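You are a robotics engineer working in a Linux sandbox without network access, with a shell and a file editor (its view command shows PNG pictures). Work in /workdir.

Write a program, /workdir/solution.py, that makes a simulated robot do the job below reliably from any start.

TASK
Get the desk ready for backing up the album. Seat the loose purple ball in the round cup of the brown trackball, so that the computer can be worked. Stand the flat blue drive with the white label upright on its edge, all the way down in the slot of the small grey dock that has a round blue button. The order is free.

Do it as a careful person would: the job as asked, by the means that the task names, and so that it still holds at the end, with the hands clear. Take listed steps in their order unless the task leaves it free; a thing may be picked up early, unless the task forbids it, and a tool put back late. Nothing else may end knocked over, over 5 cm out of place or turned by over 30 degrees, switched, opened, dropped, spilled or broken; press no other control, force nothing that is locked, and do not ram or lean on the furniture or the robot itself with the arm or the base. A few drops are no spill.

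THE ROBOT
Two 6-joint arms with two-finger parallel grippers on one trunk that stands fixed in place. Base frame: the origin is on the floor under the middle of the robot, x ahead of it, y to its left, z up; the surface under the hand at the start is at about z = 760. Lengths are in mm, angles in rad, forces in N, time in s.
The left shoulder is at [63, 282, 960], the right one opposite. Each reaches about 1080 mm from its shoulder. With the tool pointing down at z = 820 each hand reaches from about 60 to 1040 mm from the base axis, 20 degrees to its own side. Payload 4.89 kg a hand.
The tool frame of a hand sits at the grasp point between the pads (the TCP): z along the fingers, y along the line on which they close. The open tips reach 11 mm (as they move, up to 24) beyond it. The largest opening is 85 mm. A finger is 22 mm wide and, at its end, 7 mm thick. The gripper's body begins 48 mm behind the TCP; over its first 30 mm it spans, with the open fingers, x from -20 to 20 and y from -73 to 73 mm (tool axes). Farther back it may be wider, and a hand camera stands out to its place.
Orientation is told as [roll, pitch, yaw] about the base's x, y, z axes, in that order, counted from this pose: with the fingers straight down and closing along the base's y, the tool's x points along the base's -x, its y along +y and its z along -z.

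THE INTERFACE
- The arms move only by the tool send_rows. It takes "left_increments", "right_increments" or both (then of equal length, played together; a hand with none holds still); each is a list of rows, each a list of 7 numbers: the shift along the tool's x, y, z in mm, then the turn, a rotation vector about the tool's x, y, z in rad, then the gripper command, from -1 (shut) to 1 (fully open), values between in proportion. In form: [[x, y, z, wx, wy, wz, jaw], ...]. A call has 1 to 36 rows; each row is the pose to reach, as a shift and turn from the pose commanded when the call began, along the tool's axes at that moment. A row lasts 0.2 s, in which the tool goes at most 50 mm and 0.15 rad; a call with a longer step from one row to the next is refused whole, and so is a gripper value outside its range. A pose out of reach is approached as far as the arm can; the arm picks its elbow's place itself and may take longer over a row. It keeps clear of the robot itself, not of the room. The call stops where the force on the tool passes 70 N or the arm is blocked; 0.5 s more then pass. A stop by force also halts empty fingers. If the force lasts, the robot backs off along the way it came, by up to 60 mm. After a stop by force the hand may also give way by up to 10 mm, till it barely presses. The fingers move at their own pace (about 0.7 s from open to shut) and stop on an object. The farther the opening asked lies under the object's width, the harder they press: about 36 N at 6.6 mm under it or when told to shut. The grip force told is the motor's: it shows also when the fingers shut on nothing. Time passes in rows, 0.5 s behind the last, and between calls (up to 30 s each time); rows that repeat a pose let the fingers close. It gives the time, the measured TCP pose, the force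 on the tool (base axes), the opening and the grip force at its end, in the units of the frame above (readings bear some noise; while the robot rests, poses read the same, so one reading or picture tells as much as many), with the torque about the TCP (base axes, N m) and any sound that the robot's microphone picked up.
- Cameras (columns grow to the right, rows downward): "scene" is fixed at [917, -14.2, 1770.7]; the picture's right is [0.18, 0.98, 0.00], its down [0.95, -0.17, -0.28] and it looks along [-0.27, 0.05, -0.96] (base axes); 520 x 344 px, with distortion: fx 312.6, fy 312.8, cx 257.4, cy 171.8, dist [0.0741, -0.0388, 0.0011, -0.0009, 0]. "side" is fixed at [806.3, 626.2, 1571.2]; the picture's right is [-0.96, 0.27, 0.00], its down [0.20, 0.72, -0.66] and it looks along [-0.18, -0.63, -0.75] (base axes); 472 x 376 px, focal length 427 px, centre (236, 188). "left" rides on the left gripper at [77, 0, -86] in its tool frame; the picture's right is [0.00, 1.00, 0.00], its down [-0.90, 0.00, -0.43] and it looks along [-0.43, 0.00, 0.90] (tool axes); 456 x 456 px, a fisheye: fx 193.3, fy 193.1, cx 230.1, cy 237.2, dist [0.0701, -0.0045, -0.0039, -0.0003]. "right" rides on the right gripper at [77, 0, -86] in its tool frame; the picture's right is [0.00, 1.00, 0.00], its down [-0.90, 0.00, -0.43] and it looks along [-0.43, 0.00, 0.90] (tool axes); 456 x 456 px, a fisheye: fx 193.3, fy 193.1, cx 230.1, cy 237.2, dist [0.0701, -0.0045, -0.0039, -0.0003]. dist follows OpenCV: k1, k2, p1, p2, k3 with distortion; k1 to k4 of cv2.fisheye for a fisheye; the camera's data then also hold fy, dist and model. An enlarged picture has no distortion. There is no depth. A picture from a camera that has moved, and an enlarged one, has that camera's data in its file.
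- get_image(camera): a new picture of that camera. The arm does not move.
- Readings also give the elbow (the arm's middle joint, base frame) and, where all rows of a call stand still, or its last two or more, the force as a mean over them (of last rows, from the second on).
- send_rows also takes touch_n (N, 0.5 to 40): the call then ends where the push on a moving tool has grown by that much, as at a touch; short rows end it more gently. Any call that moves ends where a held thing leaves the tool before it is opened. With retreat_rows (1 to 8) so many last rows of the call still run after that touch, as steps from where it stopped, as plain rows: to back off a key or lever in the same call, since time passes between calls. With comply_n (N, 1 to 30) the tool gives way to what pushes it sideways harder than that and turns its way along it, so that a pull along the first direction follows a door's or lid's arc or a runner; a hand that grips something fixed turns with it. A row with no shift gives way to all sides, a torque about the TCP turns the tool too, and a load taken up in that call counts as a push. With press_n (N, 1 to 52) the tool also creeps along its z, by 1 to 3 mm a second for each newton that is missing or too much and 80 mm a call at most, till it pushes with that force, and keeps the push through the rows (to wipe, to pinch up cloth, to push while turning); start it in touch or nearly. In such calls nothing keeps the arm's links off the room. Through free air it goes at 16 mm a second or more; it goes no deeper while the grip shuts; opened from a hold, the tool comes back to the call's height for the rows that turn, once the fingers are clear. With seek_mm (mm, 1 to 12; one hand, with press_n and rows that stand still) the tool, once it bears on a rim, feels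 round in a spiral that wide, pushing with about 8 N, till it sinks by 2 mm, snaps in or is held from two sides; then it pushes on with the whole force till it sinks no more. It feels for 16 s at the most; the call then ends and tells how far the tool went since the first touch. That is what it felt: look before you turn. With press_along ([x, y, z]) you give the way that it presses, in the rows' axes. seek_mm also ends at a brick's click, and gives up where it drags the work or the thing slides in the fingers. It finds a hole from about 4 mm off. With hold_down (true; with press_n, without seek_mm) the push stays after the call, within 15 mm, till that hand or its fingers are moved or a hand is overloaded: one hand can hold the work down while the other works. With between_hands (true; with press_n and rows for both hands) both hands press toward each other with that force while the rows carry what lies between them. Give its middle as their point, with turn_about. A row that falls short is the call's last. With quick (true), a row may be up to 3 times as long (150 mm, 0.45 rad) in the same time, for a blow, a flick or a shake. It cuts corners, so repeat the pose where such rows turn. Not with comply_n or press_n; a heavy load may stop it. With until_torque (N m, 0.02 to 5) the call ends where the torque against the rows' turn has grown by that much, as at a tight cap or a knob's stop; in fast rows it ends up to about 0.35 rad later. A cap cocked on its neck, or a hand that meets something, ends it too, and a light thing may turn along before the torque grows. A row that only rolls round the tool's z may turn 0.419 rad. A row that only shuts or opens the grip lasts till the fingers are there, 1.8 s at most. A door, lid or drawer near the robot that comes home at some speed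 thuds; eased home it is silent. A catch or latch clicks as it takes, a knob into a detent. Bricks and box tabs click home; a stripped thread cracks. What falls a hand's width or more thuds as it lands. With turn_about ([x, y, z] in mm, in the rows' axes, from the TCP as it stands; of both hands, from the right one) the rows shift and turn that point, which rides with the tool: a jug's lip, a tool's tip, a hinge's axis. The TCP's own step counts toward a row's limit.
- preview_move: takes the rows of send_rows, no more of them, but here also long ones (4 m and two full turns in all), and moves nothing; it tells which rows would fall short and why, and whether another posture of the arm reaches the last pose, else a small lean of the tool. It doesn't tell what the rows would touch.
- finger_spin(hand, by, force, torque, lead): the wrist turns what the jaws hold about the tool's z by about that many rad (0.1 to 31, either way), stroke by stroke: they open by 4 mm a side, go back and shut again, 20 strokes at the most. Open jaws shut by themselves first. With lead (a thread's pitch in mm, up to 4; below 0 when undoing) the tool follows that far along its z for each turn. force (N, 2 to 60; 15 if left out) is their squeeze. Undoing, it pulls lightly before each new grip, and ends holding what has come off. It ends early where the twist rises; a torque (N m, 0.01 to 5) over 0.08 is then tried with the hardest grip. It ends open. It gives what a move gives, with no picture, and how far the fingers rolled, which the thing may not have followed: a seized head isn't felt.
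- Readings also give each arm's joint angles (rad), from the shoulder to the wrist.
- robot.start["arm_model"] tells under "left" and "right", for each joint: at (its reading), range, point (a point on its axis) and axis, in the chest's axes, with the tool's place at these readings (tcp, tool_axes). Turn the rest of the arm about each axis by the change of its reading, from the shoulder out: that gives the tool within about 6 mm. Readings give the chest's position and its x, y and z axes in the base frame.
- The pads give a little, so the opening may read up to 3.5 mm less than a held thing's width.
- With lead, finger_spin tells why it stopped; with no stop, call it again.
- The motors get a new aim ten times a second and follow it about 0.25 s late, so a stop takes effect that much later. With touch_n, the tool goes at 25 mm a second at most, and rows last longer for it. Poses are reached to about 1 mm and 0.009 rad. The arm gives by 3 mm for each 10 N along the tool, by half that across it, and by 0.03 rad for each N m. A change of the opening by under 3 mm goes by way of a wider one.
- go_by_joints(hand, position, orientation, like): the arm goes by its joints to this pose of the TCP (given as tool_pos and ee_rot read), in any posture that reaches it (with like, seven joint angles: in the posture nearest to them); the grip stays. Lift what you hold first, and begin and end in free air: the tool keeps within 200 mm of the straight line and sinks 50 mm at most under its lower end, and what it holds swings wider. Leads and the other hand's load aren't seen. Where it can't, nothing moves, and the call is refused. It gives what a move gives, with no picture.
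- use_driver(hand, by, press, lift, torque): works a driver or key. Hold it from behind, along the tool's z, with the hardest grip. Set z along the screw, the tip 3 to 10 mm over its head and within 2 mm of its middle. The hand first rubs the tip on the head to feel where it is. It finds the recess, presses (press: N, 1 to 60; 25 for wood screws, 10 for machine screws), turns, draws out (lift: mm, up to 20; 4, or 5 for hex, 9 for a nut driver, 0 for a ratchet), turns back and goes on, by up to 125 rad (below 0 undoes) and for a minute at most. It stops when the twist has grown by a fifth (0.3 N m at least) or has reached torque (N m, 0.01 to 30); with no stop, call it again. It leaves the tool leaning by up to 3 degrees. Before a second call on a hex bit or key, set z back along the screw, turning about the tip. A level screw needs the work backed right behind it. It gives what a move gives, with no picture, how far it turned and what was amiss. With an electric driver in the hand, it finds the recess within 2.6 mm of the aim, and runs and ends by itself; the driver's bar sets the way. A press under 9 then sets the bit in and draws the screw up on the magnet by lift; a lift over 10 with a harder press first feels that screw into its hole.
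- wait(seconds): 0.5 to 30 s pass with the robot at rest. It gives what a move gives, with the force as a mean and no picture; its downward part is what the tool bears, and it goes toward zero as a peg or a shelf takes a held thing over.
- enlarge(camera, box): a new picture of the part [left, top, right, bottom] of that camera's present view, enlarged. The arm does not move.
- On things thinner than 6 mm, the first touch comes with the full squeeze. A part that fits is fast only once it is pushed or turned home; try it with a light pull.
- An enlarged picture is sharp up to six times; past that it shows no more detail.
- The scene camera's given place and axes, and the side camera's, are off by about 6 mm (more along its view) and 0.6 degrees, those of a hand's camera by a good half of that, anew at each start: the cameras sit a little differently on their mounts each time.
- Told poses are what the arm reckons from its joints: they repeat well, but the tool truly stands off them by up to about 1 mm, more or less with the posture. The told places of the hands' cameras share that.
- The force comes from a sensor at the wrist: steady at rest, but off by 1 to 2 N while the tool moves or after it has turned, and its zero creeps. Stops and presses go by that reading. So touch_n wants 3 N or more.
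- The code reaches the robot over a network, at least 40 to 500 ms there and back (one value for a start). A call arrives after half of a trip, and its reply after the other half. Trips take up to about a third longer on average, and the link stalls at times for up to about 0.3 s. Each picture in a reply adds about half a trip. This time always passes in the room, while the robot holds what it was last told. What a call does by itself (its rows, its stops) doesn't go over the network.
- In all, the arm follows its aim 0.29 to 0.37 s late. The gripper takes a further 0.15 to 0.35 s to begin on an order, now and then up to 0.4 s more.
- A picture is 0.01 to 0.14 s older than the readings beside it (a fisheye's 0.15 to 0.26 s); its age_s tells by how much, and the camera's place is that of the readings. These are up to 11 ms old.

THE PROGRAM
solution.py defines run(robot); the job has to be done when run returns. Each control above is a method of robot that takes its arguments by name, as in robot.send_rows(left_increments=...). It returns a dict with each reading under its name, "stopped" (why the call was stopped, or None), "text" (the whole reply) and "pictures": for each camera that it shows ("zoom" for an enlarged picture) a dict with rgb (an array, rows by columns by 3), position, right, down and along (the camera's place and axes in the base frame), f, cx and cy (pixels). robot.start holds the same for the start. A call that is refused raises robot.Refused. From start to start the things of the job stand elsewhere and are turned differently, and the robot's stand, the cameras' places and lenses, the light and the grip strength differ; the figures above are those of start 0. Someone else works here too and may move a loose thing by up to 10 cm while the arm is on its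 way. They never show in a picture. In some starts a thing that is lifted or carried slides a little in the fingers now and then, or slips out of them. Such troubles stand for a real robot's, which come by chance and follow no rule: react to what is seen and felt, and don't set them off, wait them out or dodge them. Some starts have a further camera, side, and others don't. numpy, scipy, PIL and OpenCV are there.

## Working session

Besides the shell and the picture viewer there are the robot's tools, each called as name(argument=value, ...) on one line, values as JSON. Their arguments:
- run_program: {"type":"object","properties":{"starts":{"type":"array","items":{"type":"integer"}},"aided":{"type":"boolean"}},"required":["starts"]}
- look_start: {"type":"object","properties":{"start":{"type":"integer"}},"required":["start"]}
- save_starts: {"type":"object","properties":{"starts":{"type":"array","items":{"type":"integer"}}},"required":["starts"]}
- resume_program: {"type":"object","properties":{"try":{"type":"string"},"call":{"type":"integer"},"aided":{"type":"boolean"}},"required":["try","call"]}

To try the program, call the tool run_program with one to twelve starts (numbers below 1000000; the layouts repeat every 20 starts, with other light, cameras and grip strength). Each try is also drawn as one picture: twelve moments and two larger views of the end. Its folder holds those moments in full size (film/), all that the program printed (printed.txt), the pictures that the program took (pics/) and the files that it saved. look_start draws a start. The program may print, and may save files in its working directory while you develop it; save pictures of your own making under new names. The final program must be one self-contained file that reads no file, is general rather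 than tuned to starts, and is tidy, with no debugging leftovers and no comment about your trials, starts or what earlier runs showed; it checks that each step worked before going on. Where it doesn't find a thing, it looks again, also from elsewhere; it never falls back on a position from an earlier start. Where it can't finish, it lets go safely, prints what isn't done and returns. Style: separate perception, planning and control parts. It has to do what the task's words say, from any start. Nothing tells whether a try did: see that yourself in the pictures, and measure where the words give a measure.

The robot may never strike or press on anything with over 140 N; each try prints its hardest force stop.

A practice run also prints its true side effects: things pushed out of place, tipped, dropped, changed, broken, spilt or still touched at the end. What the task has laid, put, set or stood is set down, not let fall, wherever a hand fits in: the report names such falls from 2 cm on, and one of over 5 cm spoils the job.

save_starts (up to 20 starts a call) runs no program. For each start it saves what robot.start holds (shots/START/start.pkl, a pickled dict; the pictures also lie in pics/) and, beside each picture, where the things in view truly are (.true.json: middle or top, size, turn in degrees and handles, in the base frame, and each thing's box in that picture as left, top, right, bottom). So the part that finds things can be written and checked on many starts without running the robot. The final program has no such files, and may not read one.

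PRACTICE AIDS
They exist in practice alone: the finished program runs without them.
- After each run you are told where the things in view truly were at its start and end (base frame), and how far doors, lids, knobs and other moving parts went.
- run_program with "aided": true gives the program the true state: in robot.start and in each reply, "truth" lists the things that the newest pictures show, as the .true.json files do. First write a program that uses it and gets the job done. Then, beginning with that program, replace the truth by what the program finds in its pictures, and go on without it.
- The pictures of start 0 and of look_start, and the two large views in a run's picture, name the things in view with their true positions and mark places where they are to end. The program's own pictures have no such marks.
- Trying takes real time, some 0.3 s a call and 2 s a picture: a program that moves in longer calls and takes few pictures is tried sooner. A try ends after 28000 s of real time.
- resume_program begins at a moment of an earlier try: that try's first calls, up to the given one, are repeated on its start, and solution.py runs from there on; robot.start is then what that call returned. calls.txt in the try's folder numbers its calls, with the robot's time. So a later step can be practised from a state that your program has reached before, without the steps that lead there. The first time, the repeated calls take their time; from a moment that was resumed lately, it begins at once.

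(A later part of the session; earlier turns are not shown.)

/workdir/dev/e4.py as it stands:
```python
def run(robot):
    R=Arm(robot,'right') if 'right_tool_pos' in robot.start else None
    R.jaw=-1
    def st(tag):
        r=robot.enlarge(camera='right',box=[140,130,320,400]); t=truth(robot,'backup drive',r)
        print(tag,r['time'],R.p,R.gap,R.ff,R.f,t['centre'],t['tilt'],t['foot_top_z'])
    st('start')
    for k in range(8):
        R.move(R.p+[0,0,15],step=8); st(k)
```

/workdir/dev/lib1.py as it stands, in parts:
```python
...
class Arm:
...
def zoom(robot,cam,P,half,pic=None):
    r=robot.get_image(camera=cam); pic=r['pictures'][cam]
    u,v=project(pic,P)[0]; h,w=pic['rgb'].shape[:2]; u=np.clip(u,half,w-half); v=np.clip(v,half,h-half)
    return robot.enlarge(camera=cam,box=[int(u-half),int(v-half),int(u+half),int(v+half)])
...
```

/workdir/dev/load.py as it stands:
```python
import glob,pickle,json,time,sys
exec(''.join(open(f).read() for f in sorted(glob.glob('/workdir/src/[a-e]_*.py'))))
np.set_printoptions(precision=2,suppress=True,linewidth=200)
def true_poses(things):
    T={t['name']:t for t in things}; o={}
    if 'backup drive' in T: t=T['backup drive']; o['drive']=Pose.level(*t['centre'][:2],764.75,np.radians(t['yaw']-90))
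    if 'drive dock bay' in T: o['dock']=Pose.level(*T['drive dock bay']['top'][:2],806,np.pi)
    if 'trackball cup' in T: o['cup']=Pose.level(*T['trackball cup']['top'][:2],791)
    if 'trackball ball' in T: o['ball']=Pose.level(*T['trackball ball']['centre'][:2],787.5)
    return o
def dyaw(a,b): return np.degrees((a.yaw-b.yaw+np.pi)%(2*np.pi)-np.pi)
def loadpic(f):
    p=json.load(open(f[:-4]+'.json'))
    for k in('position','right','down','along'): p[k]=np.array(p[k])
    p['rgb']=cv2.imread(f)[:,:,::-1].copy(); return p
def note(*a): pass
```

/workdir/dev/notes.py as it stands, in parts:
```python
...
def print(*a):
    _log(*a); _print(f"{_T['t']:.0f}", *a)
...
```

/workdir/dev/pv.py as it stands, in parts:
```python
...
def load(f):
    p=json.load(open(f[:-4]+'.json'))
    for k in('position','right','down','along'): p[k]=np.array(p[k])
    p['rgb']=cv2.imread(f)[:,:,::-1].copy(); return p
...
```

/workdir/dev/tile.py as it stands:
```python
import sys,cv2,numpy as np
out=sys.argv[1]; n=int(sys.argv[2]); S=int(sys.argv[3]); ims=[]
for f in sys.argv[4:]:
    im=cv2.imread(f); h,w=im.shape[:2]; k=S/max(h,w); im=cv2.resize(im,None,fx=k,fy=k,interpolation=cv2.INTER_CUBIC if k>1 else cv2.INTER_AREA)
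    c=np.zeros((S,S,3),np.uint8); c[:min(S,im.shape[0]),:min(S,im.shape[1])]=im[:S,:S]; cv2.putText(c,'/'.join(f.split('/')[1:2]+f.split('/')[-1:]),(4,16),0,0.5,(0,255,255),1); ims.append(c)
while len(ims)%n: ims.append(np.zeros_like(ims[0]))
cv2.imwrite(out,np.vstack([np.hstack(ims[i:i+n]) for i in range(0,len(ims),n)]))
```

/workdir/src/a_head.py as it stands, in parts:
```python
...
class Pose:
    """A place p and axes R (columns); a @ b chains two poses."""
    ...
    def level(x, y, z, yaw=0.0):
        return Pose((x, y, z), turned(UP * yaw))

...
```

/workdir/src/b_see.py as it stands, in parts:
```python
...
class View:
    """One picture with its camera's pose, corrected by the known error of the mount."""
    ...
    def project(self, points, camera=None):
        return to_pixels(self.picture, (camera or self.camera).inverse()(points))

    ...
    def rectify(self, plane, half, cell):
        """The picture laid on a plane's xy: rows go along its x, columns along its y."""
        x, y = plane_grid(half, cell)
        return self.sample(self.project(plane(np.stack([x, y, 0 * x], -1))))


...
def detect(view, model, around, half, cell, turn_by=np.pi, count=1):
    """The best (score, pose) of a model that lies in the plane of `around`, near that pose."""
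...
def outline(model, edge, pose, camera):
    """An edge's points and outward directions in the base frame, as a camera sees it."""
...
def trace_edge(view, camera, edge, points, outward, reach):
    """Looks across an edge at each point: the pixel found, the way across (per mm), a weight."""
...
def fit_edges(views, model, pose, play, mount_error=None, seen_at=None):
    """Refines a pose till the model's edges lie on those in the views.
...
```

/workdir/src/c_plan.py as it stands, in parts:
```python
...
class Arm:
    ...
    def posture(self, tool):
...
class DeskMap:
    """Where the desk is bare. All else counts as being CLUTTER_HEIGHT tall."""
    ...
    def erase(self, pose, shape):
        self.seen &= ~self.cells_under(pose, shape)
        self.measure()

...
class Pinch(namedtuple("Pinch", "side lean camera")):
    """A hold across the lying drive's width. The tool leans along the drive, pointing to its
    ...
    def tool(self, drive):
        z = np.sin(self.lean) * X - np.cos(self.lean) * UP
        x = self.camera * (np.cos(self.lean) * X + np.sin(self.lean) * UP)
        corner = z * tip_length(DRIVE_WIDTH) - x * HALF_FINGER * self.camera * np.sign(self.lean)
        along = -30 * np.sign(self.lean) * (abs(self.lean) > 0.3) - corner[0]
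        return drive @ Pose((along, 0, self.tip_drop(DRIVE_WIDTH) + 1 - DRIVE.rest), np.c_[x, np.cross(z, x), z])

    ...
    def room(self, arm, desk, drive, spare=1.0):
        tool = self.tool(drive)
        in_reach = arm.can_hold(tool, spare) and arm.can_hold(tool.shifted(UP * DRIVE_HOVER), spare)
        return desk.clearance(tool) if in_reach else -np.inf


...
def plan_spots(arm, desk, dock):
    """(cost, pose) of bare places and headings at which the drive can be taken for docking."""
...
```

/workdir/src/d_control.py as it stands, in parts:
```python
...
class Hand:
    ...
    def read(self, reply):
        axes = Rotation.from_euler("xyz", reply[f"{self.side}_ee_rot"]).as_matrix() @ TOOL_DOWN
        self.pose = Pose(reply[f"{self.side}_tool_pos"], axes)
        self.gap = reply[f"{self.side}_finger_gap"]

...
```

View /workdir/dev/t.png

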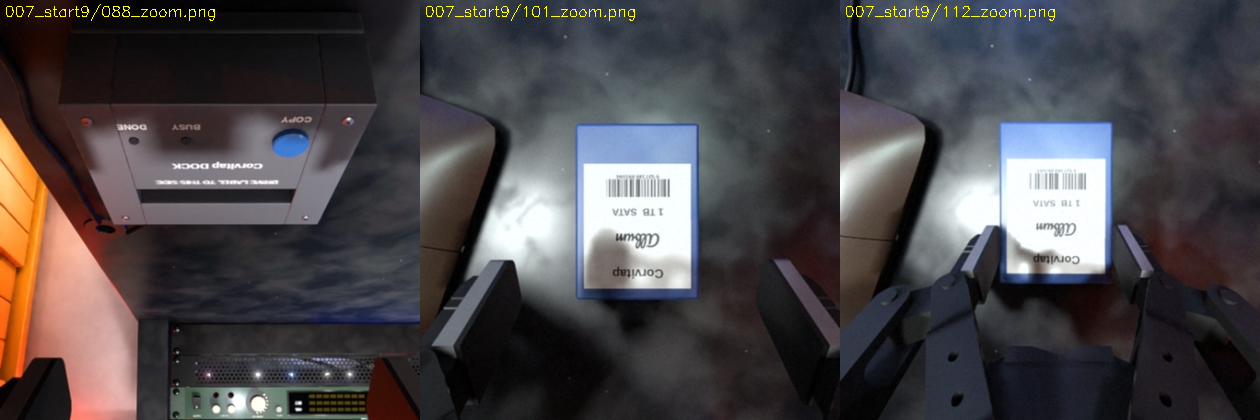

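```bash
cd /workdir && sed -i "s/r\['time'\],//" dev/e4.py && cat dev/lib1.py dev/e4.py > solution.py; sed -n 1,3p runs/007_start9/calls.txt; sed -n 84,90p runs/007_start9/calls.txt; ls runs/007_start9/pics/*.json | head -5; cat runs/007_start9/pics/088_zoom.json | head -c 600
```

```text
1 3.6 s send_rows
2 7.1 s send_rows
3 7.2 s get_image
84 208.4 s send_rows
85 210.7 s send_rows
86 210.8 s enlarge
87 214.6 s send_rows
88 216.4 s send_rows
89 218.0 s send_rows
90 222.3 s send_rows
runs/007_start9/pics/000_left.json
runs/007_start9/pics/000_right.json
runs/007_start9/pics/000_scene.json
runs/007_start9/pics/000_side.json
runs/007_start9/pics/004_scene.json
{"position": [637.6, -260.8, 913.1], "right": [-0.0052, 1.0, 0.0032], "down": [0.3318, -0.0013, 0.9433], "along": [0.9433, 0.006, -0.3317], "f": 466.7, "cx": 231.2, "cy": 303.2, "age_s": 0.227}
```

resume_program(try="runs/007_start4", call=84, aided=true)

```text
start 4: the program ran to its end; ended at 201 s after 17 calls; force stops 0; side effects: none; picture: runs/009_start4/film.png
truly, at the start (base frame, mm): trackball ball middle [506.0, 328.0, 787.0], turned -120.0 degrees; trackball cup top [853.0, 255.0, 768.0], turned -90.0 degrees; backup drive middle [875.0, -29.0, 765.0], turned 88.0 degrees; drive dock bay top [866.0, -210.0, 773.0], turned -90.0 degrees; tape rewind key middle [508.0, -178.0, 810.0], slid to -0.0 (shut 0.0, open 3.0); cassette lid middle [602.0, -222.0, 815.0], turned to 0.3 degrees (shut 0.0, open 100.0); tape play key middle [508.0, -222.0, 810.0], slid to -0.0 (shut 0.0, open 3.0); tape eject key middle [551.0, -274.0, 815.0], turned to -0.0 degrees (shut 0.0, open 12.0); tape stop key middle [508.0, -266.0, 810.0], slid to -0.0 (shut 0.0, open 3.0); cassette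 player middle [612.0, -222.0, 787.0], turned -90.0 degrees; cassette middle [540.0, -30.0, 766.0], turned -83.0 degrees; cassette middle [660.0, -40.0, 766.0], turned -102.0 degrees; main click button middle [807.0, 283.0, 776.0], slid to -0.0 (shut 0.0, open 1.0); keypad full-stop key middle [838.0, 531.0, 767.0], slid to -0.0 (shut 0.0, open 1.0); menu click button middle [810.0, 221.0, 776.0], slid to -0.0 (shut 0.0, open 1.0); keypad zero key middle [838.0, 558.0, 767.0], slid to -0.0 (shut 0.0, open 1.0)
truly, at the end (base frame, mm): trackball ball middle [853.0, 255.0, 795.0], turned -125.0 degrees; trackball cup top [853.0, 255.0, 768.0], turned -90.0 degrees; backup drive middle [868.0, -27.0, 765.0], turned 58.0 degrees; drive dock bay top [866.0, -210.0, 773.0], turned -90.0 degrees; copy button middle [824.0, -182.0, 808.0], slid to -0.0 (shut 0.0, open 2.0); cassette middle [660.0, -40.0, 766.0], turned -102.0 degrees; drive dock middle [850.0, -210.0, 783.0], turned -90.0 degrees; menu click button middle [810.0, 221.0, 776.0], slid to -0.0 (shut 0.0, open 1.0); dock lead middle [945.0, -247.0, 767.0]; trackball middle [848.0, 252.0, 776.0], turned -88.0 degrees; player lead middle [853.0, -297.0, 766.0]; main click button middle [807.0, 283.0, 776.0], slid to -0.0 (shut 0.0, open 1.0); cassette player middle [612.0, -222.0, 787.0], turned -90.0 degrees; cassette lid middle [602.0, -222.0, 815.0], turned to 0.3 degrees (shut 0.0, open 100.0); cassette middle [540.0, -30.0, 766.0], turned -83.0 degrees; tape rewind key middle [508.0, -178.0, 810.0], slid to -0.0 (shut 0.0, open 3.0)
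truly, parts that move: tape rewind key slides from 0 (shut) to 3 (open) mm: -0 at the start, -0 to -0 on the way, -0 at the end; cassette lid turns from 0 (shut) to 100 (open) degrees: 0.3 at the start, 0.3 to 0.3 on the way, 0.3 at the end; tape play key slides from 0 (shut) to 3 (open) mm: -0 at the start, -0 to -0 on the way, -0 at the end; tape eject key turns from 0 (shut) to 12 (open) degrees: -0 at the start, -0 to -0 on the way, -0 at the end; tape stop key slides from 0 (shut) to 3 (open) mm: -0 at the start, -0 to -0 on the way, -0 at the end; main click button slides from 0 (shut) to 1 (open) mm: -0 at the start, -0 to -0 on the way, -0 at the end; keypad full-stop key slides from 0 (shut) to 1 (open) mm: -0 at the start, -0 to -0 on the way, -0 at the end; menu click button slides from 0 (shut) to 1 (open) mm: -0 at the start, -0 to -0 on the way, -0 at the end
start [842.  -10.8 780.8] 70.0 43.1 [ 0.5 -0.2  0.4] [870.0, -29.0, 765.0] 0 [760.0, 769.0]
0 [842.  -10.9 794.8] 70.0 43.7 [ 0.2  0.3 -1.2] [871.0, -29.0, 779.0] 0 [774.0, 784.0]
STOP stopped in row 2 (right hand): the held thing left the tool; the commanded pose is now the measured one
1 [842.1 -10.8 810.6] 0.0 31.8 [0.1 0.  0.1] [868.0, -27.0, 765.0] 0 [760.0, 769.0]
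2 [842.4 -11.1 825.5] 0.0 31.6 [0.3 0.1 0.1] [868.0, -27.0, 765.0] 0 [760.0, 769.0]
3 [842.4 -11.  840.5] 0.0 32.1 [ 0.3 -0.2  0. ] [868.0, -27.0, 765.0] 0 [760.0, 769.0]
4 [842.3 -10.8 855.4] 0.0 31.6 [0.4 0.3 0.1] [868.0, -27.0, 765.0] 0 [760.0, 769.0]
5 [842.4 -10.9 870.6] 0.0 31.9 [0.1 0.  0.1] [868.0, -27.0, 765.0] 0 [760.0, 769.0]
6 [842.1 -11.  885.4] 0.0 31.2 [ 0.  -0.2 -0.3] [868.0, -27.0, 765.0] 0 [760.0, 769.0]
7 [842.2 -10.9 900.9] 0.0 31.9 [0.  0.2 0. ] [868.0, -27.0, 765.0] 0 [760.0, 769.0]
```

```bash
cd /workdir && cat > dev/q4.py <<'EOF'
exec(open('/workdir/dev/load.py').read())
st=pickle.load(open('shots/10/start.pkl','rb')); arms={s:Arm(st,s) for s in('left','right')}
T=true_poses([t for g in glob.glob('shots/10/pics/*.true.json') for t in json.load(open(g))['things']])
f=sorted(glob.glob('runs/007_start10/pics/*scene.png'))[4]; p=loadpic(f); v=View(p)
sh=(T['dock'].p-detect(v,DOCK,T['dock'],50,3)[0][1].p)*(1,1,0); v=View(p,np.r_[sh@v.told.R,0,0,0]); print(sh)
desk=DeskMap(v); desk.erase(T['drive'],FOOTPRINT['drive'])
for n in('dock','cup'): desk.add(T[n],FOOTPRINT[n])
sp=plan_spots(arms['right'],desk,T['dock']); print(len(sp))
for side in arms: print(side,[(l,c,round(Pinch(side,np.radians(l),c).room(arms[side],desk,T['drive']),0)) for l,c in((-15,-1),(-25,-1),(-35,-1),(-44,-1),(-15,1))], arms[side].posture(Pinch(side,-.6,-1).tool(T['drive'])).angles)
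rgb,_=v.rectify(desk.MIDDLE,desk.HALF,desk.CELL); a=np.clip(rgb*1.2,0,255).astype(np.uint8); a[desk.room==0]=a[desk.room==0]//2+np.uint8([100,0,0])
cv2.imwrite('dev/t2.png',a[:,:,::-1])
for f in sorted(glob.glob('runs/007_start9/pics/*zoom.png')): print(f[-12:-9],loadpic(f)['position'],end='; ')
EOF
python3 dev/q4.py; python3 dev/tile.py dev/t.png 3 450 dev/t2.png runs/007_start9/pics/101_zoom.png runs/007_start9/pics/126_zoom.png
```

```text
[6. 3. 0.]
38
left [(-15, -1, -inf), (-25, -1, -11.0), (-35, -1, -inf), (-44, -1, -inf), (-15, 1, -inf)] [-0.26 -0.59  0.11 -2.98]
right [(-15, -1, -inf), (-25, -1, -inf), (-35, -1, -inf), (-44, -1, -inf), (-15, 1, -inf)] [ 0.43 -0.54 -0.27  2.72]
007 [740.5 225.4 981.5]; 009 [740.2 215.8 974.6]; 012 [775.4 180.2 981.9]; 017 [782.4 242.2 981.2]; 023 [532.7 146.  976.7]; 026 [523.2 147.6 959.7]; 037 [726.4 213.6 931.8]; 046 [742.2 212.2 975.6]; 053 [ 752.  -261.1  994.9]; 055 [ 744.1 -260.6  985.3]; 058 [ 784.7 -290.4  991.2]; 062 [ 781.1 -228.4  991.4]; 070 [805.4 -50.5 959.8]; 072 [828.9 -58.6 908.1]; 088 [ 637.6 -260.8  913.1]; 094 [783.7  28.8 964.4]; 101 [869.2  61.  957.7]; 112 [868.1  60.7 892.5]; 126 [ 638.  -259.8  913.3]; 131 [787.6  29.  965.1]; 137 [870.8  62.6 956.6]; 145 [868.3  61.4 891.2]; 152 [812.2 -24.7 956.6]; 157 [795.5 -68.  960.2]; 162 [795.9 -67.4 895.8]; 168 [ 685.6 -260.1  919.9]; 177 [ 637.7 -260.1  913. ]; 
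```

View /workdir/dev/t.png

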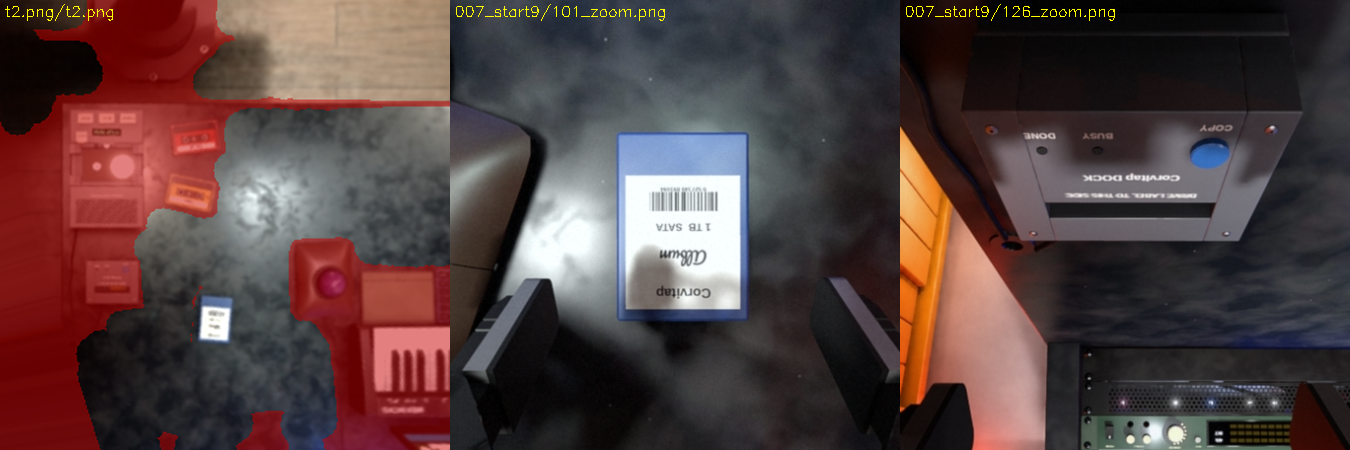

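```bash
cd /workdir && cat > dev/q5.py <<'EOF'
exec(open('/workdir/dev/load.py').read())
ims=[]
for f,g in (('runs/007_start9/pics/112_zoom.png',Pose.level(864,58,764.75,np.radians(22))),):
    p=loadpic(f); v=View(p); s,g=detect(v,DRIVE,g,12,1.5,0)[0]; print(s,g.p)
    for e in (Edge(LABEL,'light',-1),Edge(LABEL,None,0),Edge(LABEL,'blue',1)):
        m=DRIVE._replace(edges=[e]); q=g
        for _ in range(2): r=fit_edges([v],m,q,(5,5,10,.2,.2,.1)); q=r.pose
        print(e.cue,r.support,q.p,np.degrees(np.arccos(q.R[2,2])))
        pts,out=outline(m,e,q,v.camera); px,_,w=trace_edge(v,v.camera,e,pts,out,2.0)
        im=cv2.resize(p['rgb'],None,fx=3,fy=3,interpolation=cv2.INTER_CUBIC); c=v.project(q.p)
        for a,b in zip(px,w): cv2.circle(im,tuple(np.round(a*3+1).astype(int)),2,(0,255,0) if b>.3 else (255,0,0),-1)
        x,y=(c*3).astype(int); ims.append(im[y-300:y+300,x-230:x+230])
cv2.imwrite('dev/t.png',np.hstack(ims)[:,:,::-1])
EOF
python3 dev/q5.py
```

```text
0.5569137334823608 [873.47  58.59 764.75]
light 0.49038461538461536 [873.64  62.22 776.68] 8.285642346994615
None 0.5576923076923077 [874.04  60.76 771.84] 0.5219276082827035
blue 0.4230769230769231 [872.28  60.   772.65] 1.7757466848101666
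```

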